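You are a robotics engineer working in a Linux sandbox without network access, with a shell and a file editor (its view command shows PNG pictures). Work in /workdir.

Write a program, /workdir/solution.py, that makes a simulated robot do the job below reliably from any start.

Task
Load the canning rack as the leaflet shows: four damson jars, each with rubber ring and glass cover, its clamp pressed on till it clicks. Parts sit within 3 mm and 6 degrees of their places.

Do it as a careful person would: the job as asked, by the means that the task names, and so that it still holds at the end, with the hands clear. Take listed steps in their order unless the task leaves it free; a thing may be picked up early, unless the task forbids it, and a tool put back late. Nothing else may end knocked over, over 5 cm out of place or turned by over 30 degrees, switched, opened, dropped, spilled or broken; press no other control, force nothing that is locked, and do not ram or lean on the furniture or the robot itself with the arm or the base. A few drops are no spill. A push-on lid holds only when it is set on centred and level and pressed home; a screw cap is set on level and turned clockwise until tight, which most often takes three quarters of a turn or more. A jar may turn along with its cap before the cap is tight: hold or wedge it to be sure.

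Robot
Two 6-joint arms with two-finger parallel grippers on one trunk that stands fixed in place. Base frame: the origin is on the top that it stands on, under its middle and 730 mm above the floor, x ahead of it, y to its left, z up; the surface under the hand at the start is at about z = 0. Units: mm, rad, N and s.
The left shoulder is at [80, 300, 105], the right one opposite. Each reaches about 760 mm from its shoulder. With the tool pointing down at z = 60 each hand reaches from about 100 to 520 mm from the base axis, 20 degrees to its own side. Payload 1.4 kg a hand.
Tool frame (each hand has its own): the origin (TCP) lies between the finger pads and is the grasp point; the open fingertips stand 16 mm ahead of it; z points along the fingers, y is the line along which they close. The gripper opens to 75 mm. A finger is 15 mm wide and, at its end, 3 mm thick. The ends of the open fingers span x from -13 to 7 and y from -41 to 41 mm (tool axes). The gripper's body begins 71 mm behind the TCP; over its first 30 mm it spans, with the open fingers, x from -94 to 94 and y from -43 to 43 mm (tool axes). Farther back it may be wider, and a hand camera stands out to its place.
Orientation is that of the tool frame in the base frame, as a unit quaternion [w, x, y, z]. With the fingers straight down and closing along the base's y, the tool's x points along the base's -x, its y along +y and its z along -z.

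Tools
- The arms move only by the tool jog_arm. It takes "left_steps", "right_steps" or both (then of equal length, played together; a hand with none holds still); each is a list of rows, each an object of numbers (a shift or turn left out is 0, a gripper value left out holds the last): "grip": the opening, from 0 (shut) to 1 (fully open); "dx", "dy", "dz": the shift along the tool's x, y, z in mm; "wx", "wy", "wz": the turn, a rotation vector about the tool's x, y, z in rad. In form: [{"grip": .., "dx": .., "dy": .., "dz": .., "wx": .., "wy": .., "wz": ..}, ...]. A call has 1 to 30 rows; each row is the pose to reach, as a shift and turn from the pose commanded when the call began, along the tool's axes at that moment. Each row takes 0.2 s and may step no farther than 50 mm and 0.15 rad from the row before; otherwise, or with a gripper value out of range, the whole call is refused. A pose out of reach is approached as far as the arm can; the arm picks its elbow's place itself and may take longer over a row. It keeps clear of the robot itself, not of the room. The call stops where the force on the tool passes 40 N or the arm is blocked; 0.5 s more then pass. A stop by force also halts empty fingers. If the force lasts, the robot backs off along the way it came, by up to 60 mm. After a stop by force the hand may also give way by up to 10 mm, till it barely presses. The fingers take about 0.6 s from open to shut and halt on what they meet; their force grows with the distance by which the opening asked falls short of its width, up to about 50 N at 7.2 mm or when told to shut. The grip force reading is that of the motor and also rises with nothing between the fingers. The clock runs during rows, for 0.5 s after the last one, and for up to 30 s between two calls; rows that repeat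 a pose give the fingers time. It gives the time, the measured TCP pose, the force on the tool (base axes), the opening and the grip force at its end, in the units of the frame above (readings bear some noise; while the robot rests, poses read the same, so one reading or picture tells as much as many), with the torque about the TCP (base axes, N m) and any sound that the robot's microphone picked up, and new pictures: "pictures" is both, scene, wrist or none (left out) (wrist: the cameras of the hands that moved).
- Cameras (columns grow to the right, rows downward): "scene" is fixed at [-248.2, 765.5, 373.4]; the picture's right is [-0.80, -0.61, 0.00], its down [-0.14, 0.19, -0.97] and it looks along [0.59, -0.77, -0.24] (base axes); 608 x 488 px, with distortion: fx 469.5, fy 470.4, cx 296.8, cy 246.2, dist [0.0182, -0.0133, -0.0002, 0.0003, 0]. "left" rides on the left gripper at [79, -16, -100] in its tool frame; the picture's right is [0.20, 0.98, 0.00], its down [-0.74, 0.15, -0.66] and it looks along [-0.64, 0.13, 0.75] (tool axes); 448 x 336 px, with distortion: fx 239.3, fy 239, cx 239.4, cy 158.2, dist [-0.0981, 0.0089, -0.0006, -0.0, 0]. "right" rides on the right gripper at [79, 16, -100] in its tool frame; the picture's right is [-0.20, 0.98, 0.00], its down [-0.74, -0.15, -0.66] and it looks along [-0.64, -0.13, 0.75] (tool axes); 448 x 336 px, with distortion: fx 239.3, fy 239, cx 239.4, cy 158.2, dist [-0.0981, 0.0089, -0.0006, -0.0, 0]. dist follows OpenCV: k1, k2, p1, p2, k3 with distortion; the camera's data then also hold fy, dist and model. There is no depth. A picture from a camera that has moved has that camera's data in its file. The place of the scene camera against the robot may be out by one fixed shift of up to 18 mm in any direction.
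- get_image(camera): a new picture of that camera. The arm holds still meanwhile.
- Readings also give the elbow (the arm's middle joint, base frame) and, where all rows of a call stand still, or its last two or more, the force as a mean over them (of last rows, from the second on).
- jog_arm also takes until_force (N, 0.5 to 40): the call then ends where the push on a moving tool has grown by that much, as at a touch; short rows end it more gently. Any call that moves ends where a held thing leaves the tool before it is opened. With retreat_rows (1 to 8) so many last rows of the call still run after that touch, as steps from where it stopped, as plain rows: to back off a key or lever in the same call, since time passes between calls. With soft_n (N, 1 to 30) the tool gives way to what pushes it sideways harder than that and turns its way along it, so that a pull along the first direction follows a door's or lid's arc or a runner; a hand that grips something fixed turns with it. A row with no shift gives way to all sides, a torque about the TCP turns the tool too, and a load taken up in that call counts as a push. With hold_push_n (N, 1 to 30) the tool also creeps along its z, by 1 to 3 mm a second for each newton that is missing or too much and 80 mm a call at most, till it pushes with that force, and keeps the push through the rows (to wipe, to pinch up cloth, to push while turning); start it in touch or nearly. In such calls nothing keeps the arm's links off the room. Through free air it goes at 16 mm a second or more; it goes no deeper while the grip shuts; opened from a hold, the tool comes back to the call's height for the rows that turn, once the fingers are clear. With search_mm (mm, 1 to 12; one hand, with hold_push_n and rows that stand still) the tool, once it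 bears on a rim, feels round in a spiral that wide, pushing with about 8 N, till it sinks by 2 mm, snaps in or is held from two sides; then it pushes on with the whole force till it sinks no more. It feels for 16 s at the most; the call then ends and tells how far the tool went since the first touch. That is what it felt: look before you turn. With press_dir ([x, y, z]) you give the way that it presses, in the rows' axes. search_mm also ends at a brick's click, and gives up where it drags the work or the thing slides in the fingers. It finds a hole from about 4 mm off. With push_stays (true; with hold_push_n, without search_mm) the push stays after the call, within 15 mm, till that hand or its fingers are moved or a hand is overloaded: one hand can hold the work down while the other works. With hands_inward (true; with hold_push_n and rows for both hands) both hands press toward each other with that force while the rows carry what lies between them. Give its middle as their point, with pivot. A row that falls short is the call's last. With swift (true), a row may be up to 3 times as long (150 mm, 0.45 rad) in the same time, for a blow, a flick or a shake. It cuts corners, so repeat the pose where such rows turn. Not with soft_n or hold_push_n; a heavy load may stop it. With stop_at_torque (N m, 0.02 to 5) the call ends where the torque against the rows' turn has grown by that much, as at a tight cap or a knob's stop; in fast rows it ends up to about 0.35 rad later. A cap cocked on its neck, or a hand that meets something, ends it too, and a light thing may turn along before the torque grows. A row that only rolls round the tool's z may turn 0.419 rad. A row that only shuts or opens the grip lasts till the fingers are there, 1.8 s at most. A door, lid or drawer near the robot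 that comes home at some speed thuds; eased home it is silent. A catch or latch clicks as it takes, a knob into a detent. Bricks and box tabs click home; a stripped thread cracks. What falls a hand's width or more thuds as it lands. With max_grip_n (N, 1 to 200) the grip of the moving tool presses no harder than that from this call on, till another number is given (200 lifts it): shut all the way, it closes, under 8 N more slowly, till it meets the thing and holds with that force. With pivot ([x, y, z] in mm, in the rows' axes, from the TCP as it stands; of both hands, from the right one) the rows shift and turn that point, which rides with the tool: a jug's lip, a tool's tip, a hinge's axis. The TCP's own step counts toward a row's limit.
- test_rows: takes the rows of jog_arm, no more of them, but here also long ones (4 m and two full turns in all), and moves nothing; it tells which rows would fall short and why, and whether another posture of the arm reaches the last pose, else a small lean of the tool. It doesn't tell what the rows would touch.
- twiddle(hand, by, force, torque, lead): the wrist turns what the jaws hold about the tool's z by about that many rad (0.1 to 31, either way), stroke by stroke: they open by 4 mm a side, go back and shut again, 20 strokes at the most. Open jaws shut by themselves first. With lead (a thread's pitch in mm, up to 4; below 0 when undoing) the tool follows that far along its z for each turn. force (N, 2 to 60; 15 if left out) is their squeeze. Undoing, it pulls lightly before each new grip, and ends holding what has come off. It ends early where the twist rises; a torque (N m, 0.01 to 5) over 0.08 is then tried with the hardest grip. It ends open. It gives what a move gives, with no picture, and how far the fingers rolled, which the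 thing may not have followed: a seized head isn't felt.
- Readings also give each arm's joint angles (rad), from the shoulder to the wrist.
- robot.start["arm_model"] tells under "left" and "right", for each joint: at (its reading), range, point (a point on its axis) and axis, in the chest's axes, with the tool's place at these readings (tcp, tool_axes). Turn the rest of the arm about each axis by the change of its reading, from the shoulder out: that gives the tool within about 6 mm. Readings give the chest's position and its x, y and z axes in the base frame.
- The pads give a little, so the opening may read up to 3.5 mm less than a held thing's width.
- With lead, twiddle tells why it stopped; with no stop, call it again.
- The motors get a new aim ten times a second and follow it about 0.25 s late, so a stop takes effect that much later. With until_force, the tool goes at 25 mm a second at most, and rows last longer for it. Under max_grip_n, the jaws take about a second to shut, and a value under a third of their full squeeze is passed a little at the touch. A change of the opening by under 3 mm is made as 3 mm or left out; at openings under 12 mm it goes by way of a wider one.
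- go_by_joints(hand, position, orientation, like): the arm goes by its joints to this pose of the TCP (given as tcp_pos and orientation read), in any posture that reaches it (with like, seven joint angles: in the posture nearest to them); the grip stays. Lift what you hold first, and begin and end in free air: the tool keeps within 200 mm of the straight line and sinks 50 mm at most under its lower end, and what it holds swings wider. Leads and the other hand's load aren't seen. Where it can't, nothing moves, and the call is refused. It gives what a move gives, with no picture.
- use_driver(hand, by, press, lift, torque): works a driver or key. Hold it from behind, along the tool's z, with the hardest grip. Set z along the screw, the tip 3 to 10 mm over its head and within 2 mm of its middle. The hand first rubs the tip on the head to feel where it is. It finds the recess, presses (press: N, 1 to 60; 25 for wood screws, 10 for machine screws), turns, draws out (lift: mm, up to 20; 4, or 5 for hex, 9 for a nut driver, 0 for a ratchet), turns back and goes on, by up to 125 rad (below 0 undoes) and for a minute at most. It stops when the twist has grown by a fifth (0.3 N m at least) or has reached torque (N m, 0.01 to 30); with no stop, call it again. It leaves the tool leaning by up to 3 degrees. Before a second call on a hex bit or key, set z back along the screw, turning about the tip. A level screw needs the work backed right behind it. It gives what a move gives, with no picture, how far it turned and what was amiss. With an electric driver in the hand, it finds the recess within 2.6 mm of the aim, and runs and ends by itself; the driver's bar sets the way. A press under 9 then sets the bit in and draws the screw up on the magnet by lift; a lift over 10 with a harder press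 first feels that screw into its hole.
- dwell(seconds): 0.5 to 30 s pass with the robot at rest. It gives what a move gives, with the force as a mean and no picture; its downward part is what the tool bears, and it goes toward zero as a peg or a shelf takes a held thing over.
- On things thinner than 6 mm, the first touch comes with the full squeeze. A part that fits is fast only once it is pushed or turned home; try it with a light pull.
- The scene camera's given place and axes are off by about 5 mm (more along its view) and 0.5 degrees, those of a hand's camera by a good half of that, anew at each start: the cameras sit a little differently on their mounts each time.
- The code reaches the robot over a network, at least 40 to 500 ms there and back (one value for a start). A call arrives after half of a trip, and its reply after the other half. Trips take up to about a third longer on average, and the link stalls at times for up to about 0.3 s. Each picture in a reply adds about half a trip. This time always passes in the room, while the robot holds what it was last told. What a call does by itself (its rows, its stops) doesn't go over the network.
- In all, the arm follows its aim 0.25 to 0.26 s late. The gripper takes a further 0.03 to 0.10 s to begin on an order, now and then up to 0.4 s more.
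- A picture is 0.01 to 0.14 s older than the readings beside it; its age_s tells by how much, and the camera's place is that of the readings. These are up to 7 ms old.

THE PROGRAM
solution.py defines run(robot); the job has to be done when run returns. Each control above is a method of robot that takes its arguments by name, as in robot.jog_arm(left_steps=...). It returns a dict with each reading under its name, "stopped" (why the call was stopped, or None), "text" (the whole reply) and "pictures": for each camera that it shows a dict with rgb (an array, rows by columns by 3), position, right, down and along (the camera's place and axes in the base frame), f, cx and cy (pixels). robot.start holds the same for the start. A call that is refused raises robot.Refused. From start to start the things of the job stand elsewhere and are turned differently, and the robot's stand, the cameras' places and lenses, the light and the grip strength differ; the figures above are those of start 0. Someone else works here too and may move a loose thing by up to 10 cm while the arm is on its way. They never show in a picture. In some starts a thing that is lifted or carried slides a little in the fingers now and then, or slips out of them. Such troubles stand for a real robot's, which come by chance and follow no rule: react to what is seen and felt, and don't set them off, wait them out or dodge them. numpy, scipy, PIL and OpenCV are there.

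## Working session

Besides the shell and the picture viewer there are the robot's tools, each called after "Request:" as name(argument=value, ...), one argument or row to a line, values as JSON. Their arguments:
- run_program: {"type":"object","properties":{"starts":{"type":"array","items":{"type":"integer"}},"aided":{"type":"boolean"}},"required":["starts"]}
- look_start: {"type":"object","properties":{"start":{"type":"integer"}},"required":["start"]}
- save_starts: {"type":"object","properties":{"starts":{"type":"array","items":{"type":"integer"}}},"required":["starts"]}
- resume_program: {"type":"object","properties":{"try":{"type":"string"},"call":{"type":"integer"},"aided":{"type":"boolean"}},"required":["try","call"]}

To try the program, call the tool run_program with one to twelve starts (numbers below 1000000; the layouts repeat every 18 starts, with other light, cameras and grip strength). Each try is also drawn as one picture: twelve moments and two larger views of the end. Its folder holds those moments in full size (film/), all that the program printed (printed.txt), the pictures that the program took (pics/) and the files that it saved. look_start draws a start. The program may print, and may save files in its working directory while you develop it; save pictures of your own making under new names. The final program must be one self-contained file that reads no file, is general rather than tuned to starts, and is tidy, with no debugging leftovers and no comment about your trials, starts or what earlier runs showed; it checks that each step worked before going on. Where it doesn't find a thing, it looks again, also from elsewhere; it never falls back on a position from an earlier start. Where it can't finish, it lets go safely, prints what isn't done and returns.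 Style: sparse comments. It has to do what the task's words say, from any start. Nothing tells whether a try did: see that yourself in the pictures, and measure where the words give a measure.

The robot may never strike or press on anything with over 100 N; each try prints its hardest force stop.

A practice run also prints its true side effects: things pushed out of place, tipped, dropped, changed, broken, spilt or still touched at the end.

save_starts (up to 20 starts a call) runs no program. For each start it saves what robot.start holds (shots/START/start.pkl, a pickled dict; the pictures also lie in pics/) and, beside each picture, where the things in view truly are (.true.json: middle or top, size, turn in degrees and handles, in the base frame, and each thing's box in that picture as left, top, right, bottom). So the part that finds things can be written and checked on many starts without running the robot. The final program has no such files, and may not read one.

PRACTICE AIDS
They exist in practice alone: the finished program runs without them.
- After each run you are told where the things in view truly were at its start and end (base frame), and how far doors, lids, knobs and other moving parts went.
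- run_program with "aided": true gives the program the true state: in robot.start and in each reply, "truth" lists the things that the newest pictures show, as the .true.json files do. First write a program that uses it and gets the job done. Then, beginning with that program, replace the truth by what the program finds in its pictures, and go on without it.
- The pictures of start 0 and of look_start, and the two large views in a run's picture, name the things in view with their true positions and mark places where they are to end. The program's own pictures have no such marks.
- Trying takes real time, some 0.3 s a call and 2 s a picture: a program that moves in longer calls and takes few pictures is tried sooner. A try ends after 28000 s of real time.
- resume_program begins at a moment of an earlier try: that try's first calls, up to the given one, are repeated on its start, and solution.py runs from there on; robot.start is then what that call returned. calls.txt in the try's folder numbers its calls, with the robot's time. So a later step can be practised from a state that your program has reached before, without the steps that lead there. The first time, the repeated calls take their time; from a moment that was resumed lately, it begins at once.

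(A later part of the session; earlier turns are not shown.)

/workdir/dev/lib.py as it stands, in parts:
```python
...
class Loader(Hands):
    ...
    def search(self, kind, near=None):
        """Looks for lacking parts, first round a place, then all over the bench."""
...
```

Request:
run_program(
  starts=[108,112,113,115,116,118,120,121,122,123,124,125],
  aided=true,
)

```text
start 108: the program ran to its end; ended at 2134 s after 1122 calls; force stops 0; side effects: none; picture: runs/043_start108/film.png
truly, at the start (base frame, mm): damson jar middle [183.0, 224.0, 40.0], turned 38.0 degrees; rubber sealing ring middle [292.0, -290.0, 27.0], turned -90.0 degrees; glass jar cover middle [292.0, 295.0, 29.0], turned -90.0 degrees; damson jar middle [148.0, -60.0, 28.0], turned 82.0 degrees; rubber sealing ring middle [292.0, -385.0, 27.0], turned -90.0 degrees; glass jar cover middle [392.0, 295.0, 29.0], turned -90.0 degrees; damson jar middle [405.0, 87.0, 47.0], turned -143.0 degrees; rubber sealing ring middle [392.0, -290.0, 27.0], turned -90.0 degrees; glass jar cover middle [492.0, 195.0, 29.0], turned -90.0 degrees; damson jar middle [495.0, 296.0, 47.0], turned -84.0 degrees; rubber sealing ring middle [392.0, -385.0, 27.0], turned -90.0 degrees; glass jar cover middle [492.0, 95.0, 29.0], turned -90.0 degrees; spring clamp middle [219.0, -491.0, 19.0], turned 157.0 degrees; spring clamp middle [369.0, -476.0, 19.0], turned -55.0 degrees; spring clamp middle [548.0, -433.0, 17.0], turned 2.0 degrees; spring clamp middle [461.0, -389.0, 19.0], turned 85.0 degrees
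truly, at the end (base frame, mm): damson jar middle [325.0, -49.0, 53.0], turned 96.0 degrees; rubber sealing ring middle [325.0, -50.0, 83.0], turned -17.0 degrees; glass jar cover middle [326.0, -49.0, 90.0], turned -165.0 degrees; damson jar middle [325.0, -153.0, 53.0], turned 156.0 degrees; rubber sealing ring middle [428.0, -50.0, 83.0], turned -16.0 degrees; glass jar cover middle [326.0, -154.0, 90.0], turned -144.0 degrees; damson jar middle [429.0, -152.0, 53.0], turned -174.0 degrees; rubber sealing ring middle [429.0, -152.0, 83.0], turned -44.0 degrees; glass jar cover middle [428.0, -152.0, 90.0], turned -118.0 degrees; damson jar middle [429.0, -49.0, 53.0], turned -127.0 degrees; rubber sealing ring middle [325.0, -153.0, 83.0], turned -141.0 degrees; glass jar cover middle [429.0, -50.0, 90.0], turned -103.0 degrees; spring clamp middle [429.0, -49.0, 88.0], turned 90.0 degrees; spring clamp middle [429.0, -152.0, 88.0], turned 90.0 degrees; spring clamp middle [325.0, -153.0, 88.0], turned 90.0 degrees; spring clamp middle [325.0, -49.0, 88.0], turned 90.0 degrees

start 112: the program ran to its end; ended at 2171 s after 1146 calls; force stops 0; side effects: none; picture: runs/043_start112/film.png
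truly, at the start (base frame, mm): damson jar middle [180.0, -7.0, 35.0], turned -149.0 degrees; rubber sealing ring middle [292.0, -190.0, 27.0], turned -90.0 degrees; glass jar cover middle [292.0, 395.0, 29.0], turned -90.0 degrees; damson jar middle [257.0, 281.0, 47.0], turned 175.0 degrees; rubber sealing ring middle [292.0, -285.0, 27.0], turned -90.0 degrees; glass jar cover middle [392.0, 395.0, 29.0], turned -90.0 degrees; damson jar middle [392.0, 195.0, 47.0], turned -81.0 degrees; rubber sealing ring middle [392.0, -190.0, 27.0], turned -90.0 degrees; glass jar cover middle [492.0, 295.0, 29.0], turned -90.0 degrees; damson jar middle [392.0, 295.0, 47.0], turned -69.0 degrees; rubber sealing ring middle [392.0, -285.0, 27.0], turned -90.0 degrees; glass jar cover middle [492.0, 195.0, 29.0], turned -90.0 degrees; spring clamp middle [163.0, -159.0, 7.0], turned -85.0 degrees; spring clamp middle [366.0, -432.0, 19.0], turned 76.0 degrees; spring clamp middle [446.0, -416.0, 19.0], turned -12.0 degrees; spring clamp middle [485.0, -362.0, 19.0], turned -151.0 degrees
truly, at the end (base frame, mm): damson jar middle [429.0, -52.0, 53.0], turned -176.0 degrees; rubber sealing ring middle [428.0, 52.0, 83.0], turned 9.0 degrees; glass jar cover middle [326.0, 53.0, 90.0], turned -165.0 degrees; damson jar middle [325.0, 52.0, 53.0], turned 100.0 degrees; rubber sealing ring middle [323.0, -53.0, 83.0], turned -82.0 degrees; glass jar cover middle [323.0, -52.0, 90.0], turned -160.0 degrees; damson jar middle [428.0, 51.0, 53.0], turned -93.0 degrees; rubber sealing ring middle [326.0, 52.0, 83.0], turned 8.0 degrees; glass jar cover middle [429.0, 52.0, 90.0], turned -134.0 degrees; damson jar middle [324.0, -53.0, 53.0], turned -118.0 degrees; rubber sealing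 ring middle [429.0, -52.0, 83.0], turned -6.0 degrees; glass jar cover middle [428.0, -52.0, 90.0], turned -102.0 degrees; spring clamp middle [429.0, -52.0, 88.0], turned 90.0 degrees; spring clamp middle [428.0, 51.0, 88.0], turned 90.0 degrees; spring clamp middle [324.0, -53.0, 88.0], turned 91.0 degrees; spring clamp middle [325.0, 52.0, 88.0], turned 90.0 degrees
A try at the ring for cup 1 failed: the hand met something.

start 113: the program ran to its end; ended at 2782 s after 1241 calls; force stops 0; side effects: none; picture: runs/043_start113/film.png
truly, at the start (base frame, mm): damson jar middle [215.0, 193.0, 47.0], turned 147.0 degrees; rubber sealing ring middle [292.0, -190.0, 27.0], turned -90.0 degrees; glass jar cover middle [292.0, 395.0, 29.0], turned -90.0 degrees; damson jar middle [143.0, 69.0, 28.0], turned 93.0 degrees; rubber sealing ring middle [292.0, -285.0, 27.0], turned -90.0 degrees; glass jar cover middle [392.0, 395.0, 29.0], turned -90.0 degrees; damson jar middle [401.0, 248.0, 47.0], turned -129.0 degrees; rubber sealing ring middle [392.0, -190.0, 27.0], turned -90.0 degrees; glass jar cover middle [492.0, 295.0, 29.0], turned -90.0 degrees; damson jar middle [363.0, 490.0, 40.0], turned -8.0 degrees; rubber sealing ring middle [392.0, -285.0, 27.0], turned -90.0 degrees; glass jar cover middle [492.0, 195.0, 29.0], turned -90.0 degrees; spring clamp middle [177.0, -371.0, 7.0], turned 7.0 degrees; spring clamp middle [403.0, -397.0, 19.0], turned -70.0 degrees; spring clamp middle [544.0, -253.0, 19.0], turned 123.0 degrees; spring clamp middle [474.0, -334.0, 19.0], turned -165.0 degrees
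truly, at the end (base frame, mm): damson jar middle [325.0, -52.0, 53.0], turned 87.0 degrees; rubber sealing ring middle [430.0, 53.0, 83.0], turned 8.0 degrees; glass jar cover middle [327.0, 52.0, 90.0], turned 135.0 degrees; damson jar middle [326.0, 52.0, 53.0], turned -70.0 degrees; rubber sealing ring middle [325.0, -52.0, 83.0], turned -26.0 degrees; glass jar cover middle [430.0, -54.0, 90.0], turned -135.0 degrees; damson jar middle [430.0, 53.0, 53.0], turned -143.0 degrees; rubber sealing ring middle [327.0, 52.0, 83.0], turned 26.0 degrees; glass jar cover middle [431.0, 53.0, 90.0], turned -133.0 degrees; damson jar middle [430.0, -53.0, 53.0], turned -129.0 degrees; rubber sealing ring middle [430.0, -53.0, 83.0], turned 9.0 degrees; glass jar cover middle [326.0, -52.0, 90.0], turned -121.0 degrees; spring clamp middle [325.0, -52.0, 88.0], turned 90.0 degrees; spring clamp middle [430.0, 53.0, 88.0], turned -90.0 degrees; spring clamp middle [326.0, 52.0, 88.0], turned 89.0 degrees; spring clamp middle [430.0, -53.0, 88.0], turned 90.0 degrees
A try at the jar for cup 3 failed: the jar did not go home.
A try at the ring for cup 3 failed: the fingers missed the ring.
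A try at the ring for cup 3 failed: the fingers missed the ring.

start 115: the program ran to its end; ended at 2697 s after 1391 calls; force stops 0; side effects: none; picture: runs/043_start115/film.png
truly, at the start (base frame, mm): damson jar middle [184.0, 11.0, 35.0], turned 73.0 degrees; rubber sealing ring middle [292.0, -290.0, 27.0], turned -90.0 degrees; glass jar cover middle [292.0, 295.0, 29.0], turned -90.0 degrees; damson jar middle [273.0, 108.0, 47.0], turned -178.0 degrees; rubber sealing ring middle [292.0, -385.0, 27.0], turned -90.0 degrees; glass jar cover middle [392.0, 295.0, 29.0], turned -90.0 degrees; damson jar middle [494.0, 285.0, 47.0], turned -146.0 degrees; rubber sealing ring middle [392.0, -290.0, 27.0], turned -90.0 degrees; glass jar cover middle [492.0, 195.0, 29.0], turned -90.0 degrees; damson jar middle [397.0, 70.0, 47.0], turned 14.0 degrees; rubber sealing ring middle [392.0, -385.0, 27.0], turned -90.0 degrees; glass jar cover middle [492.0, 95.0, 29.0], turned -90.0 degrees; spring clamp middle [192.0, -203.0, 14.0], turned -42.0 degrees; spring clamp middle [447.0, -310.0, 19.0], turned 87.0 degrees; spring clamp middle [496.0, -540.0, 19.0], turned 20.0 degrees; spring clamp middle [536.0, -298.0, 19.0], turned -151.0 degrees
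truly, at the end (base frame, mm): damson jar middle [429.0, -152.0, 53.0], turned 28.0 degrees; rubber sealing ring middle [324.0, -152.0, 83.0], turned -127.0 degrees; glass jar cover middle [323.0, -48.0, 90.0], turned 171.0 degrees; damson jar middle [429.0, -48.0, 53.0], turned 152.0 degrees; rubber sealing ring middle [430.0, -152.0, 83.0], turned -46.0 degrees; glass jar cover middle [324.0, -152.0, 90.0], turned -148.0 degrees; damson jar middle [324.0, -48.0, 53.0], turned 155.0 degrees; rubber sealing ring middle [429.0, -48.0, 83.0], turned -110.0 degrees; glass jar cover middle [429.0, -49.0, 90.0], turned -121.0 degrees; damson jar middle [324.0, -152.0, 53.0], turned -3.0 degrees; rubber sealing ring middle [324.0, -48.0, 83.0], turned -172.0 degrees; glass jar cover middle [429.0, -152.0, 90.0], turned -112.0 degrees; spring clamp middle [324.0, -152.0, 88.0], turned -90.0 degrees; spring clamp middle [429.0, -48.0, 88.0], turned 91.0 degrees; spring clamp middle [429.0, -152.0, 88.0], turned 91.0 degrees; spring clamp middle [324.0, -48.0, 88.0], turned 91.0 degrees
A try at the clamp for cup 3 failed: the clamp did not snap on.
A try at the clamp for cup 3 failed: the clamp did not snap on.

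start 116: the program ran to its end; ended at 2463 s after 1186 calls; force stops 0; side effects: none; picture: runs/043_start116/film.png
truly, at the start (base frame, mm): damson jar middle [122.0, -85.0, 35.0], turned 1.0 degrees; rubber sealing ring middle [242.0, -240.0, 27.0], turned -90.0 degrees; damson jar middle [103.0, 95.0, 28.0], turned -92.0 degrees; rubber sealing ring middle [242.0, -335.0, 27.0], turned -90.0 degrees; glass jar cover middle [342.0, 345.0, 29.0], turned -90.0 degrees; damson jar middle [319.0, 145.0, 47.0], turned -114.0 degrees; rubber sealing ring middle [342.0, -240.0, 27.0], turned -90.0 degrees; glass jar cover middle [442.0, 245.0, 29.0], turned -90.0 degrees; damson jar middle [342.0, 245.0, 47.0], turned -69.0 degrees; rubber sealing ring middle [342.0, -335.0, 27.0], turned -90.0 degrees; glass jar cover middle [442.0, 145.0, 29.0], turned -90.0 degrees; spring clamp middle [134.0, -484.0, 15.0], turned -1.0 degrees; spring clamp middle [405.0, -213.0, 19.0], turned 110.0 degrees; spring clamp middle [462.0, -295.0, 19.0], turned -167.0 degrees; spring clamp middle [438.0, -513.0, 18.0], turned 36.0 degrees; canning leaflet middle [599.0, 290.0, 133.0], turned -90.0 degrees
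truly, at the end (base frame, mm): damson jar middle [274.0, -103.0, 53.0], turned 2.0 degrees; rubber sealing ring middle [275.0, 0.0, 83.0], turned -136.0 degrees; glass jar cover middle [275.0, 0.0, 90.0], turned 151.0 degrees; damson jar middle [275.0, 1.0, 53.0], turned 94.0 degrees; rubber sealing ring middle [274.0, -102.0, 83.0], turned -87.0 degrees; glass jar cover middle [275.0, -103.0, 90.0], turned -179.0 degrees; damson jar middle [378.0, -103.0, 53.0], turned -129.0 degrees; rubber sealing ring middle [378.0, -102.0, 83.0], turned -10.0 degrees; glass jar cover middle [378.0, 3.0, 90.0], turned -105.0 degrees; damson jar middle [379.0, 2.0, 53.0], turned -112.0 degrees; rubber sealing ring middle [379.0, 1.0, 83.0], turned -104.0 degrees; glass jar cover middle [378.0, -103.0, 90.0], turned -118.0 degrees; spring clamp middle [274.0, -103.0, 88.0], turned 90.0 degrees; spring clamp middle [378.0, -103.0, 88.0], turned 90.0 degrees; spring clamp middle [275.0, 1.0, 88.0], turned 90.0 degrees; spring clamp middle [379.0, 2.0, 88.0], turned 93.0 degrees
A try at the jar for cup 1 failed: the jar went missing.

start 118: the program ran to its end; ended at 2579 s after 1245 calls; force stops 0; side effects: none; picture: runs/043_start118/film.png
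truly, at the start (base frame, mm): damson jar middle [180.0, 73.0, 40.0], turned -118.0 degrees; rubber sealing ring middle [292.0, -390.0, 27.0], turned -90.0 degrees; glass jar cover middle [292.0, 195.0, 29.0], turned -90.0 degrees; damson jar middle [292.0, 95.0, 47.0], turned -93.0 degrees; rubber sealing ring middle [292.0, -485.0, 27.0], turned -90.0 degrees; glass jar cover middle [392.0, 195.0, 29.0], turned -90.0 degrees; damson jar middle [443.0, 337.0, 28.0], turned 1.0 degrees; rubber sealing ring middle [392.0, -390.0, 27.0], turned -90.0 degrees; glass jar cover middle [492.0, 95.0, 29.0], turned -90.0 degrees; damson jar middle [401.0, 18.0, 47.0], turned -13.0 degrees; rubber sealing ring middle [392.0, -485.0, 27.0], turned -90.0 degrees; glass jar cover middle [492.0, -5.0, 29.0], turned -90.0 degrees; spring clamp middle [232.0, -444.0, 19.0], turned -87.0 degrees; spring clamp middle [497.0, -655.0, 19.0], turned -117.0 degrees; spring clamp middle [472.0, -514.0, 19.0], turned 119.0 degrees; spring clamp middle [480.0, -382.0, 19.0], turned 135.0 degrees
truly, at the end (base frame, mm): damson jar middle [429.0, -253.0, 53.0], turned 140.0 degrees; rubber sealing ring middle [325.0, -253.0, 83.0], turned -94.0 degrees; glass jar cover middle [429.0, -252.0, 90.0], turned -149.0 degrees; damson jar middle [429.0, -148.0, 53.0], turned -139.0 degrees; rubber sealing ring middle [429.0, -148.0, 83.0], turned -79.0 degrees; glass jar cover middle [325.0, -149.0, 90.0], turned -136.0 degrees; damson jar middle [326.0, -253.0, 53.0], turned 85.0 degrees; rubber sealing ring middle [429.0, -252.0, 83.0], turned -127.0 degrees; glass jar cover middle [326.0, -253.0, 90.0], turned -150.0 degrees; damson jar middle [324.0, -149.0, 53.0], turned -30.0 degrees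; rubber sealing ring middle [323.0, -149.0, 83.0], turned -163.0 degrees; glass jar cover middle [429.0, -148.0, 90.0], turned -95.0 degrees; spring clamp middle [429.0, -148.0, 88.0], turned 90.0 degrees; spring clamp middle [326.0, -253.0, 88.0], turned 90.0 degrees; spring clamp middle [324.0, -149.0, 88.0], turned 90.0 degrees; spring clamp middle [429.0, -253.0, 88.0], turned 90.0 degrees
A try at the jar for cup 4 failed: the jar did not go home.
A try at the ring for cup 2 failed: the fingers missed the ring.

start 120: the program ran to its end; ended at 2426 s after 1112 calls; force stops 0; side effects: none; picture: runs/043_start120/film.png
truly, at the start (base frame, mm): damson jar middle [143.0, 449.0, 28.0], turned -92.0 degrees; rubber sealing ring middle [292.0, -140.0, 27.0], turned -90.0 degrees; glass jar cover middle [292.0, 445.0, 29.0], turned -90.0 degrees; damson jar middle [144.0, 70.0, 28.0], turned -90.0 degrees; rubber sealing ring middle [292.0, -235.0, 27.0], turned -90.0 degrees; glass jar cover middle [392.0, 445.0, 29.0], turned -90.0 degrees; damson jar middle [473.0, 489.0, 47.0], turned -160.0 degrees; rubber sealing ring middle [392.0, -140.0, 27.0], turned -90.0 degrees; glass jar cover middle [492.0, 345.0, 29.0], turned -90.0 degrees; damson jar middle [408.0, 339.0, 47.0], turned -33.0 degrees; rubber sealing ring middle [392.0, -235.0, 27.0], turned -90.0 degrees; glass jar cover middle [492.0, 245.0, 29.0], turned -90.0 degrees; spring clamp middle [208.0, -253.0, 18.0], turned -167.0 degrees; spring clamp middle [544.0, -357.0, 19.0], turned -24.0 degrees; spring clamp middle [461.0, -326.0, 19.0], turned -101.0 degrees; spring clamp middle [476.0, -145.0, 19.0], turned -24.0 degrees
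truly, at the end (base frame, mm): damson jar middle [324.0, -2.0, 53.0], turned 91.0 degrees; rubber sealing ring middle [428.0, 103.0, 83.0], turned 35.0 degrees; glass jar cover middle [326.0, 102.0, 90.0], turned -163.0 degrees; damson jar middle [325.0, 103.0, 53.0], turned 41.0 degrees; rubber sealing ring middle [429.0, -3.0, 83.0], turned 7.0 degrees; glass jar cover middle [428.0, 104.0, 90.0], turned -155.0 degrees; damson jar middle [429.0, -3.0, 53.0], turned 124.0 degrees; rubber sealing ring middle [323.0, -2.0, 83.0], turned -22.0 degrees; glass jar cover middle [323.0, -2.0, 90.0], turned -135.0 degrees; damson jar middle [428.0, 103.0, 53.0], turned -80.0 degrees; rubber sealing ring middle [325.0, 103.0, 83.0], turned 31.0 degrees; glass jar cover middle [429.0, -3.0, 90.0], turned -120.0 degrees; spring clamp middle [324.0, -2.0, 88.0], turned 91.0 degrees; spring clamp middle [325.0, 103.0, 88.0], turned 92.0 degrees; spring clamp middle [428.0, 103.0, 88.0], turned 90.0 degrees; spring clamp middle [429.0, -3.0, 88.0], turned 90.0 degrees
A try at the jar for cup 3 failed: the hand met something.

start 121: the program ran to its end; ended at 5430 s after 2732 calls; force stops 0; side effects: none; picture: runs/043_start121/film.png
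truly, at the start (base frame, mm): damson jar middle [166.0, 66.0, 35.0], turned -38.0 degrees; rubber sealing ring middle [292.0, -240.0, 27.0], turned -90.0 degrees; glass jar cover middle [292.0, 345.0, 29.0], turned -90.0 degrees; damson jar middle [252.0, 258.0, 47.0], turned 44.0 degrees; rubber sealing ring middle [292.0, -335.0, 27.0], turned -90.0 degrees; glass jar cover middle [392.0, 345.0, 29.0], turned -90.0 degrees; damson jar middle [378.0, 158.0, 47.0], turned 70.0 degrees; rubber sealing ring middle [392.0, -240.0, 27.0], turned -90.0 degrees; glass jar cover middle [492.0, 245.0, 29.0], turned -90.0 degrees; damson jar middle [483.0, 377.0, 47.0], turned -148.0 degrees; rubber sealing ring middle [392.0, -335.0, 27.0], turned -90.0 degrees; glass jar cover middle [492.0, 145.0, 29.0], turned -90.0 degrees; spring clamp middle [194.0, -174.0, 16.0], turned 22.0 degrees; spring clamp middle [488.0, -321.0, 19.0], turned 172.0 degrees; spring clamp middle [531.0, -248.0, 19.0], turned 124.0 degrees; spring clamp middle [390.0, -505.0, 19.0], turned 95.0 degrees
truly, at the end (base frame, mm): damson jar middle [429.0, -103.0, 53.0], turned -82.0 degrees; glass jar cover middle [323.0, 2.0, 90.0], turned -177.0 degrees; damson jar middle [324.0, 2.0, 53.0], turned -32.0 degrees; rubber sealing ring middle [429.0, 3.0, 83.0], turned -11.0 degrees; glass jar cover middle [326.0, -101.0, 94.0], turned 152.0 degrees; damson jar middle [326.0, -102.0, 53.0], turned 45.0 degrees; rubber sealing ring middle [326.0, -102.0, 83.0], turned 46.0 degrees; glass jar cover middle [429.0, 3.0, 90.0], turned -140.0 degrees; damson jar middle [429.0, 2.0, 53.0], turned 147.0 degrees; rubber sealing ring middle [324.0, 2.0, 83.0], turned -91.0 degrees; spring clamp middle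 [324.0, 2.0, 88.0], turned 91.0 degrees; spring clamp middle [498.0, -289.0, 29.0], turned 0.0 degrees; spring clamp middle [429.0, 2.0, 88.0], turned 90.0 degrees
A try at the clamp for cup 4 failed: the clamp is not there.
A try at the clamp for cup 4 failed: the cover is not on the jar.
A try at the clamp for cup 4 failed: the cover is not in its place.
A try at the cover for cup 4 failed: the cover does not sit well.
A try at the cover for cup 4 failed: the cover does not sit well.
A try at the cover for cup 4 failed: the cover does not sit well.
A try at the cover for cup 4 failed: no cover was found.
A try at the cover for cup 4 failed: no cover was found.
A try at the cover for cup 4 failed: no cover was found.
A try at the cover for cup 4 failed: no cover was found.
A try at the cover for cup 4 failed: no cover was found.
A try at the cover for cup 4 failed: no cover was found.
Not done: cup 4 lacks its cover, clamp.

start 122: the program ran to its end; ended at 3339 s after 1460 calls; force stops 0; side effects: none; picture: runs/043_start122/film.png
truly, at the start (base frame, mm): damson jar middle [148.0, 444.0, 28.0], turned 82.0 degrees; rubber sealing ring middle [292.0, -140.0, 27.0], turned -90.0 degrees; glass jar cover middle [292.0, 445.0, 29.0], turned -90.0 degrees; damson jar middle [147.0, 241.0, 28.0], turned 84.0 degrees; rubber sealing ring middle [292.0, -235.0, 27.0], turned -90.0 degrees; glass jar cover middle [392.0, 445.0, 29.0], turned -90.0 degrees; damson jar middle [473.0, 500.0, 47.0], turned 2.0 degrees; rubber sealing ring middle [392.0, -140.0, 27.0], turned -90.0 degrees; glass jar cover middle [492.0, 345.0, 29.0], turned -90.0 degrees; damson jar middle [404.0, 361.0, 47.0], turned 22.0 degrees; rubber sealing ring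 middle [392.0, -235.0, 27.0], turned -90.0 degrees; glass jar cover middle [492.0, 245.0, 29.0], turned -90.0 degrees; spring clamp middle [192.0, -239.0, 14.0], turned 110.0 degrees; spring clamp middle [374.0, -420.0, 15.0], turned 2.0 degrees; spring clamp middle [501.0, -337.0, 19.0], turned -156.0 degrees; spring clamp middle [461.0, -199.0, 19.0], turned 120.0 degrees
truly, at the end (base frame, mm): damson jar middle [325.0, -2.0, 53.0], turned -153.0 degrees; rubber sealing ring middle [429.0, 103.0, 83.0], turned -50.0 degrees; glass jar cover middle [326.0, 102.0, 90.0], turned -166.0 degrees; damson jar middle [325.0, 102.0, 53.0], turned -133.0 degrees; rubber sealing ring middle [325.0, -2.0, 83.0], turned 38.0 degrees; glass jar cover middle [429.0, 103.0, 90.0], turned -165.0 degrees; damson jar middle [429.0, 103.0, 53.0], turned -43.0 degrees; rubber sealing ring middle [326.0, 102.0, 83.0], turned -8.0 degrees; glass jar cover middle [324.0, -3.0, 90.0], turned -135.0 degrees; damson jar middle [430.0, -3.0, 53.0], turned -37.0 degrees; rubber sealing ring middle [430.0, -3.0, 83.0], turned 20.0 degrees; glass jar cover middle [430.0, -3.0, 90.0], turned -121.0 degrees; spring clamp middle [325.0, -2.0, 88.0], turned 91.0 degrees; spring clamp middle [429.0, 103.0, 88.0], turned 90.0 degrees; spring clamp middle [325.0, 102.0, 88.0], turned -91.0 degrees; spring clamp middle [430.0, -3.0, 88.0], turned 90.0 degrees
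A try at the jar for cup 3 failed: the hand met something.
A try at the ring for cup 2 failed: the hand met something.
A try at the clamp for cup 4 failed: the hand met something.

start 123: the program ran to its end; ended at 2631 s after 1334 calls; force stops 0; side effects: none; picture: runs/043_start123/film.png
truly, at the start (base frame, mm): damson jar middle [215.0, 196.0, 47.0], turned 101.0 degrees; rubber sealing ring middle [292.0, -190.0, 27.0], turned -90.0 degrees; glass jar cover middle [292.0, 395.0, 29.0], turned -90.0 degrees; damson jar middle [185.0, 101.0, 40.0], turned 97.0 degrees; rubber sealing ring middle [292.0, -285.0, 27.0], turned -90.0 degrees; glass jar cover middle [392.0, 395.0, 29.0], turned -90.0 degrees; damson jar middle [377.0, 206.0, 47.0], turned -4.0 degrees; rubber sealing ring middle [392.0, -190.0, 27.0], turned -90.0 degrees; glass jar cover middle [492.0, 295.0, 29.0], turned -90.0 degrees; damson jar middle [392.0, 295.0, 47.0], turned -69.0 degrees; rubber sealing ring middle [392.0, -285.0, 27.0], turned -90.0 degrees; glass jar cover middle [492.0, 195.0, 29.0], turned -90.0 degrees; spring clamp middle [223.0, -140.0, 19.0], turned -87.0 degrees; spring clamp middle [549.0, -389.0, 17.0], turned 16.0 degrees; spring clamp middle [463.0, -253.0, 19.0], turned -107.0 degrees; spring clamp middle [355.0, -401.0, 19.0], turned 155.0 degrees
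truly, at the end (base frame, mm): damson jar middle [325.0, -53.0, 53.0], turned 130.0 degrees; rubber sealing ring middle [428.0, -53.0, 83.0], turned -15.0 degrees; glass jar cover middle [325.0, 51.0, 90.0], turned 164.0 degrees; damson jar middle [428.0, -53.0, 53.0], turned 7.0 degrees; rubber sealing ring middle [325.0, 51.0, 83.0], turned 10.0 degrees; glass jar cover middle [325.0, -54.0, 90.0], turned -168.0 degrees; damson jar middle [325.0, 51.0, 53.0], turned -33.0 degrees; rubber sealing ring middle [430.0, 53.0, 83.0], turned -11.0 degrees; glass jar cover middle [427.0, -53.0, 90.0], turned -133.0 degrees; damson jar middle [430.0, 53.0, 53.0], turned -101.0 degrees; rubber sealing ring middle [325.0, -54.0, 83.0], turned 78.0 degrees; glass jar cover middle [430.0, 53.0, 90.0], turned -122.0 degrees; spring clamp middle [325.0, 51.0, 88.0], turned 90.0 degrees; spring clamp middle [325.0, -53.0, 88.0], turned 91.0 degrees; spring clamp middle [430.0, 53.0, 88.0], turned 90.0 degrees; spring clamp middle [428.0, -53.0, 88.0], turned 90.0 degrees
A try at the ring for cup 1 failed: the fingers missed the ring.
A try at the clamp for cup 3 failed: the hand met something.
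A try at the clamp for cup 4 failed: the clamp did not snap on.

start 124: the program ran to its end; ended at 2238 s after 1142 calls; force stops 0; side effects: none; picture: runs/043_start124/film.png
truly, at the start (base frame, mm): damson jar middle [168.0, 74.0, 35.0], turned -99.0 degrees; rubber sealing ring middle [292.0, -390.0, 27.0], turned -90.0 degrees; glass jar cover middle [292.0, 195.0, 29.0], turned -90.0 degrees; damson jar middle [287.0, -11.0, 47.0], turned 120.0 degrees; rubber sealing ring middle [292.0, -485.0, 27.0], turned -90.0 degrees; glass jar cover middle [392.0, 195.0, 29.0], turned -90.0 degrees; damson jar middle [405.0, 3.0, 47.0], turned -43.0 degrees; rubber sealing ring middle [392.0, -390.0, 27.0], turned -90.0 degrees; glass jar cover middle [492.0, 95.0, 29.0], turned -90.0 degrees; damson jar middle [487.0, 185.0, 47.0], turned -157.0 degrees; rubber sealing ring middle [392.0, -485.0, 27.0], turned -90.0 degrees; glass jar cover middle [492.0, -5.0, 29.0], turned -90.0 degrees; spring clamp middle [173.0, -398.0, 7.0], turned -162.0 degrees; spring clamp middle [512.0, -429.0, 19.0], turned 114.0 degrees; spring clamp middle [336.0, -591.0, 19.0], turned 28.0 degrees; spring clamp middle [509.0, -365.0, 19.0], turned 168.0 degrees
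truly, at the end (base frame, mm): damson jar middle [430.0, -252.0, 53.0], turned -172.0 degrees; rubber sealing ring middle [430.0, -252.0, 83.0], turned -43.0 degrees; glass jar cover middle [430.0, -252.0, 90.0], turned -134.0 degrees; damson jar middle [429.0, -148.0, 53.0], turned 89.0 degrees; rubber sealing ring middle [429.0, -148.0, 83.0], turned -119.0 degrees; glass jar cover middle [327.0, -148.0, 90.0], turned -130.0 degrees; damson jar middle [324.0, -253.0, 53.0], turned -103.0 degrees; rubber sealing ring middle [326.0, -147.0, 83.0], turned -135.0 degrees; glass jar cover middle [324.0, -253.0, 90.0], turned -150.0 degrees; damson jar middle [326.0, -148.0, 53.0], turned 156.0 degrees; rubber sealing ring middle [324.0, -253.0, 83.0], turned -130.0 degrees; glass jar cover middle [427.0, -148.0, 90.0], turned -101.0 degrees; spring clamp middle [324.0, -253.0, 88.0], turned 90.0 degrees; spring clamp middle [430.0, -252.0, 88.0], turned -90.0 degrees; spring clamp middle [429.0, -148.0, 88.0], turned -90.0 degrees; spring clamp middle [326.0, -148.0, 88.0], turned 91.0 degrees
A try at the clamp for cup 1 failed: the clamp went missing.

start 125: the program ran to its end; ended at 2457 s after 1246 calls; force stops 0; side effects: none; picture: runs/043_start125/film.png
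truly, at the start (base frame, mm): damson jar middle [218.0, 70.0, 47.0], turned -168.0 degrees; rubber sealing ring middle [292.0, -290.0, 27.0], turned -90.0 degrees; glass jar cover middle [292.0, 295.0, 29.0], turned -90.0 degrees; damson jar middle [180.0, 204.0, 39.0], turned -166.0 degrees; rubber sealing ring middle [292.0, -385.0, 27.0], turned -90.0 degrees; glass jar cover middle [392.0, 295.0, 29.0], turned -90.0 degrees; damson jar middle [406.0, 70.0, 47.0], turned 102.0 degrees; rubber sealing ring middle [392.0, -290.0, 27.0], turned -90.0 degrees; glass jar cover middle [492.0, 195.0, 29.0], turned -90.0 degrees; damson jar middle [386.0, 211.0, 47.0], turned -56.0 degrees; rubber sealing ring middle [392.0, -385.0, 27.0], turned -90.0 degrees; glass jar cover middle [492.0, 95.0, 29.0], turned -90.0 degrees; spring clamp middle [199.0, -344.0, 16.0], turned 156.0 degrees; spring clamp middle [433.0, -460.0, 19.0], turned -166.0 degrees; spring clamp middle [495.0, -362.0, 19.0], turned 136.0 degrees; spring clamp middle [516.0, -524.0, 19.0], turned -114.0 degrees
truly, at the end (base frame, mm): damson jar middle [429.0, -152.0, 53.0], turned 146.0 degrees; rubber sealing ring middle [429.0, -151.0, 83.0], turned -22.0 degrees; glass jar cover middle [324.0, -152.0, 90.0], turned -179.0 degrees; damson jar middle [325.0, -47.0, 53.0], turned 42.0 degrees; rubber sealing ring middle [429.0, -48.0, 83.0], turned -22.0 degrees; glass jar cover middle [325.0, -47.0, 90.0], turned -135.0 degrees; damson jar middle [325.0, -152.0, 53.0], turned 86.0 degrees; rubber sealing ring middle [325.0, -47.0, 83.0], turned -41.0 degrees; glass jar cover middle [428.0, -152.0, 90.0], turned -122.0 degrees; damson jar middle [430.0, -48.0, 53.0], turned -87.0 degrees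; rubber sealing ring middle [326.0, -152.0, 83.0], turned -153.0 degrees; glass jar cover middle [429.0, -48.0, 90.0], turned -90.0 degrees; spring clamp middle [325.0, -152.0, 88.0], turned 90.0 degrees; spring clamp middle [429.0, -152.0, 88.0], turned 90.0 degrees; spring clamp middle [325.0, -47.0, 88.0], turned -89.0 degrees; spring clamp middle [430.0, -48.0, 88.0], turned 91.0 degrees
```

```bash
cd /workdir; for f in runs/043_start*/out.txt; do echo -n "${f:14:3} "; grep -E "^\[[0-9]+\] (set|press|pull) " $f | python3 -c "
import sys,re
o=[]
for l in sys.stdin:
    w=l.split()[1];t=re.search(r'TRUE \[(.*)\] t(\d+) y(\S+)',l);n=re.findall(r'-?\d+\.?\d*',l.split('TRUE')[0])
    c=[int(float(x)) for x in t[1].split(',')] if t else 0
    if w=='set': o.append('|%s d%.1f,%.1f @%d t%s'%(n[0],float(n[1]),float(n[2]),c[0],t[2]))
    elif w=='press': o.append('%d/%.0f%s%s'%(float(n[1]),float(n[5]),'S' if 'snap' in l else '','P' if 'pop' in l else ''))
    else: o.append(l.split()[2][0])
print(*o)"; done
```

```text
108 |851 d0.4,-0.2 @430 t0 12/4 20/7S |910 d-0.5,-0.0 @429 t2 12/4 20/5 27/9S |994 d0.2,0.7 @326 t2 12/3S |1084 d0.2,0.2 @325 t1 12/2 20/4S
112 |845 d0.3,-0.6 @429 t0 12/2 20/6S |932 d-0.0,-0.1 @425 t0 12/1 20/3 27/8 F |945 d-0.3,0.3 @429 t0 12/1 20/4S |1027 d0.5,-0.1 @326 t2 12/2 20/6S |1110 d0.2,0.5 @324 t1 12/1 20/4S
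113 |981 d0.0,-0.1 @430 t0 12/4 20/8 27/15S |1041 d-0.2,0.3 @430 t2 12/3S |1128 d0.0,-0.9 @326 t0 12/3S |1208 d0.4,0.2 @326 t1 12/2
115 |850 d-0.2,-0.2 @429 t1 12/4 20/7S |928 d0.4,0.3 @429 t2 12/4S |994 d-0.6,0.1 @325 t1 12/1 20/3 27/8 F |1007 d0.1,-0.3 @329 t1 12/2 20/3 27/9 F |1020 d-0.1,-0.4 @322 t1 12/2 20/4 27/9 F |1032 d-0.2,0.3 @325 t1 12/2 20/3 27/8 34/10 F |1188 d0.3,-0.2 @325 t1 12/2 20/5 27/7 F |1199 d-0.3,0.0 @328 t1 12/4 20/4 27/7 F |1211 d-0.3,0.1 @321 t1 12/2 20/3 27/7 F |1227 d0.0,-0.1 @324 t1 12/2 20/4 27/9 34/10 F |1293 d0.0,0.2 @324 t0 12/3 20/7S |1333 d0.2,0.2 @325 t0 12/2 20/3S
116 |913 d-0.1,-0.3 @379 t0 12/4 20/5S |990 d0.6,0.3 @378 t1 12/2 20/4S |1048 d0.3,-0.2 @275 t0 12/3S |1128 d0.2,0.3 @274 t1 12/1 20/2S
118 |948 d-0.2,0.1 @429 t3 12/5S |1047 d-0.8,-0.3 @427 t1 12/3 20/4 27/6 F |1058 d0.4,0.4 @432 t1 12/2 20/4S |1133 d0.5,0.3 @324 t2 12/1 20/4 27/7S |1202 d-1.0,-0.3 @326 t1 12/1 20/4S
120 |860 d0.2,-0.3 @429 t1 12/5 20/6S |946 d0.2,-0.5 @431 t1 12/4 20/5 27/10S |988 d-0.1,-0.3 @326 t1 12/6 20/8 |1077 d-0.2,-0.6 @324 t1 12/2 20/5S
121 |770 d0.4,-0.2 @428 t0 12/5 20/5S |847 d0.4,0.6 @430 t3 12/3S |912 d-0.2,-0.2 @325 t1 12/4 20/4
122 |1080 d0.2,-0.2 @429 t2 12/4 20/7S |1197 d0.3,0.4 @427 t0 12/3 20/5S |1281 d-0.5,0.3 @326 t1 12/5 20/6S |1387 d-0.4,0.3 @326 t0 12/4 20/6S
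123 |854 d-0.7,-0.2 @428 t1 12/3S |926 d-0.2,0.1 @429 t1 12/4 20/7S |1041 d-0.2,-0.2 @326 t2 12/6 20/6S |1131 d0.2,-0.1 @325 t2 12/2 20/5 27/10 F |1142 d-0.2,0.2 @329 t2 12/2 20/5 27/10 F |1153 d0.2,0.3 @322 t1 12/2 20/6 27/10 F |1169 d-0.4,-0.1 @325 t2 12/2 20/5 27/10 34/11 F |1279 d0.4,-0.2 @325 t0 12/2 20/5S
124 |846 d-0.1,-0.6 @428 t1 12/2 20/5S |932 d0.7,0.4 @430 t1 12/2S |1006 d0.1,0.1 @326 t1 12/1 20/3S |1081 d0.5,-0.4 @324 t1 12/2S
125 |972 d0.3,0.2 @430 t1 12/3S |1057 d-0.2,-0.5 @430 t1 12/5 20/4S |1153 d0.9,0.7 @326 t1 12/2 20/4S |1211 d-0.0,0.3 @326 t1 12/1 20/4S
```

```bash
cd /workdir && grep -E "check cover|TROUBLE|cover seen|--- clamp|--- cover|square|GONE|inspect cover|found" runs/043_start121/out.txt | awk -F'[][]' '$2>560 && $2<1750' | cut -c1-150 | sed 's/  */ /g; s/\.0\([],]\)/\1/g' | head -70
```

```text
[562] check cover [ 2.64 -2.32 1.21] 1.69 0.77 TRUE [432, 0, 92] t4 y-139.0
[562] square up right [-0.71 0.71 0. ] 0.0 False
[583] check cover [-0.22 0.81 -0.32] 0.86 0.73 TRUE [429, 3, 90] t0 y-139.0
[590] inspect cover 3 0.47 0.42 [492.98 145.68 28.19] 0.0 TRUE [492, 145, 29] t0 y-90.0
[590] --- cover [492.98 145.68 28.19] left hold 3 lean 30.0 stop None
[621] check cover [-0.56 -0.94 -0.32] 2.22 0.77 TRUE [429, -103, 90] t0 y-122.0
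[628] inspect cover 3 0.48 0.0 [291.09 344.01 28.4 ] 0.0 TRUE [292, 345, 29] t0 y-90.0
[628] --- cover [291.09 344.01 28.4 ] left hold 1 lean 10.0 stop None
[654] check cover [1.6 0.84 0.08] 1.35 0.64 TRUE [326, 3, 90] t0 y-180.0
[660] inspect cover 3 0.52 0.0 [391.44 345.36 28.26] 0.0 TRUE [392, 345, 29] t0 y-90.0
[660] --- cover [391.44 345.36 28.26] left hold 2 lean 20.0 stop None
[692] check cover [ 0.6 -0.77 -0.17] 0.83 0.72 TRUE [325, -103, 90] t0 y-165.0
[698] --- clamp [ 391.01 -506.52 19.95] right hold 12 lean 1.4 stop (array([ 270.16, -461.27, 19. ]), np.float64(90.0))
[714] --- clamp [ 273.66 -455.2 19. ] right hold 43 lean 38.0 stop (array([257.99, 204.78, 35.5 ]), np.float64(0.0))
[731] --- clamp [257.99 204.78 28.5 ] right hold 4 lean 24.0 stop None
[756] cover seen 280 0.14
[782] --- clamp [ 488.94 -321.7 19.47] right hold 12 lean 0.01 stop (array([ 270.16, -461.27, 19. ]), np.float64(90.0))
[802] --- clamp [ 273.66 -455.2 19. ] right hold 43 lean 38.0 stop (array([258.08, 114.78, 35.5 ]), np.float64(0.0))
[820] --- clamp [258.08 114.78 28.5 ] right hold 2 lean 12.0 stop None
[837] cover seen 261 0.14
[860] --- clamp [ 194.68 -173.94 15.72] right hold 40 lean 45.77 stop (array([ 273.66, -455.2 , 35.5 ]), np.float64(0.0))
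[888] --- clamp [ 273.66 -455.2 28.5 ] right hold 2 lean 12.0 stop None
[899] cover seen 280 0.13
[931] --- clamp [ 532.35 -248.88 20.37] right hold 14 lean 22.4 stop (array([321.53, 165.9 , 19. ]), np.float64(90.0))
[953] --- clamp [318.03 159.84 19. ] left hold 8 lean 36.0 stop (array([258.08, 114.78, 35.5 ]), np.float64(0.0))
[958] TROUBLE Missing the clamp is not there
[972] GONE clamp [318.03 159.84 19. ]
[985] found clamp 0.41 [401.75 186.64 19.32] 90.0
[993] found clamp 0.2 [407.91 194.86 18.96] 90.0
[1005] --- clamp [402.69 187.26 19.22] left hold 11 lean 0.01 stop (array([251.08, 114.78, 19. ]), np.float64(90.0))
[1027] --- clamp [258.08 114.78 19. ] right hold 43 lean 38.0 stop (array([258.08, 114.78, 35.5 ]), np.float64(0.0))
[1051] --- clamp [258.08 114.78 28.5 ] right hold 2 lean 12.0 stop None
[1068] cover seen 252 0.12
[1081] cover seen 234 0.1
[1094] cover seen 231 -0.96
[1094] TROUBLE Trouble the cover is not on the jar
[1125] check cover [-7.31 3.1 -3.33] 11.9 0.26 TRUE [323, 2, 90] t0 y-177.0
[1125] TROUBLE Missing the cover is not in its place
[1131] inspect cover 3 0.12 0.12 [327.71 -89.29 98.98] 17.26 TRUE [323, 2, 90] t0 y-177.0
[1137] inspect cover 6 0.04 0.04 [ 335.21 -102.75 98.72] 17.27 TRUE [428, -103, 90] t0 y-122.0
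[1137] GONE cover [ 325.7 -102.75 90.5 ]
[1151] found cover 0.35 [ 289.81 -178.82 17.86] 0.0
[1159] inspect cover 3 0.35 0.25 [ 290.67 -178.33 17.9 ] 0.0 TRUE [289, -178, 18] t180 y93.0
[1174] inspect cover 3 0.34 0.29 [ 290.2 -178.32 18.3 ] 0.01 TRUE [289, -178, 18] t180 y93.0
[1174] --- cover [ 290.2 -178.32 18.3 ] right hold 1 lean 10.01 stop None
[1203] check cover [5.61 4.26 3.58] 2.32 0.68 TRUE [330, -97, 94] t180 y108.0
[1203] square up left [0.87 0.5 0. ] 0.0 False
[1222] check cover [-0.37 2.11 4.46] 2.28 0.81 TRUE [324, -101, 94] t180 y108.0
[1222] square up right [-0. 1. 0.] 0.0 False
[1241] check cover [-0.57 0.02 4.34] 2.15 0.84 TRUE [324, -102, 94] t180 y108.0
[1241] square up right [-0.26 0.97 0. ] 0.0 False
[1261] check cover [-0.69 0.69 4.31] 0.63 0.88 TRUE [324, -102, 94] t180 y108.0
[1261] square up right [-0.5 0.87 0. ] 0.0 False
[1279] check cover [-0.51 0.33 4.81] 0.53 0.86 TRUE [324, -102, 94] t180 y108.0
[1279] TROUBLE Trouble the cover does not sit well
[1287] inspect cover 3 0.29 0.27 [ 323.61 -101.68 97.43] 16.23 TRUE [324, -102, 94] t180 y108.0
[1295] inspect cover 6 0.41 0.38 [ 325.45 -100.57 96.39] 8.13 TRUE [324, -102, 94] t180 y108.0
[1301] inspect cover 3 0.37 0.24 [ 327.54 -102.27 98.13] 10.84 TRUE [324, -102, 94] t180 y108.0
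[1301] --- cover [ 327.54 -102.27 98.13] right hold 1 lean 12.45 stop (array([ 498.6 , -394.97, 12. ]), np.float64(0.0))
[1344] inspect cover 3 0.39 0.25 [ 500.54 -396.69 18.21] 0.0 TRUE [499, -396, 18] t180 y63.0
[1344] --- cover [ 500.54 -396.69 18.21] right hold 1 lean 10.0 stop None
[1373] check cover [1.15 1.51 4.81] 2.13 0.76 TRUE [326, -101, 94] t180 y138.0
[1373] square up right [0.5 0.87 0. ] 0.0 False
[1398] check cover [-0.2 -0.81 4.39] 0.48 0.83 TRUE [325, -103, 94] t180 y138.0
[1398] square up right [-0. 1. 0.] 0.0 False
[1417] check cover [0.49 0.29 4.24] 4.34 0.66 TRUE [324, -103, 94] t180 y139.0
[1417] square up right [-1. -0. 0.] 0.01 False
[1441] check cover [ 0.38 -0.45 4.37] 1.53 0.78 TRUE [325, -103, 94] t180 y139.0
[1441] square up right [-1. -0. 0.] 0.0 False
[1463] check cover [-0.4 -0.3 4.29] 1.36 0.78 TRUE [324, -103, 94] t180 y139.0
```

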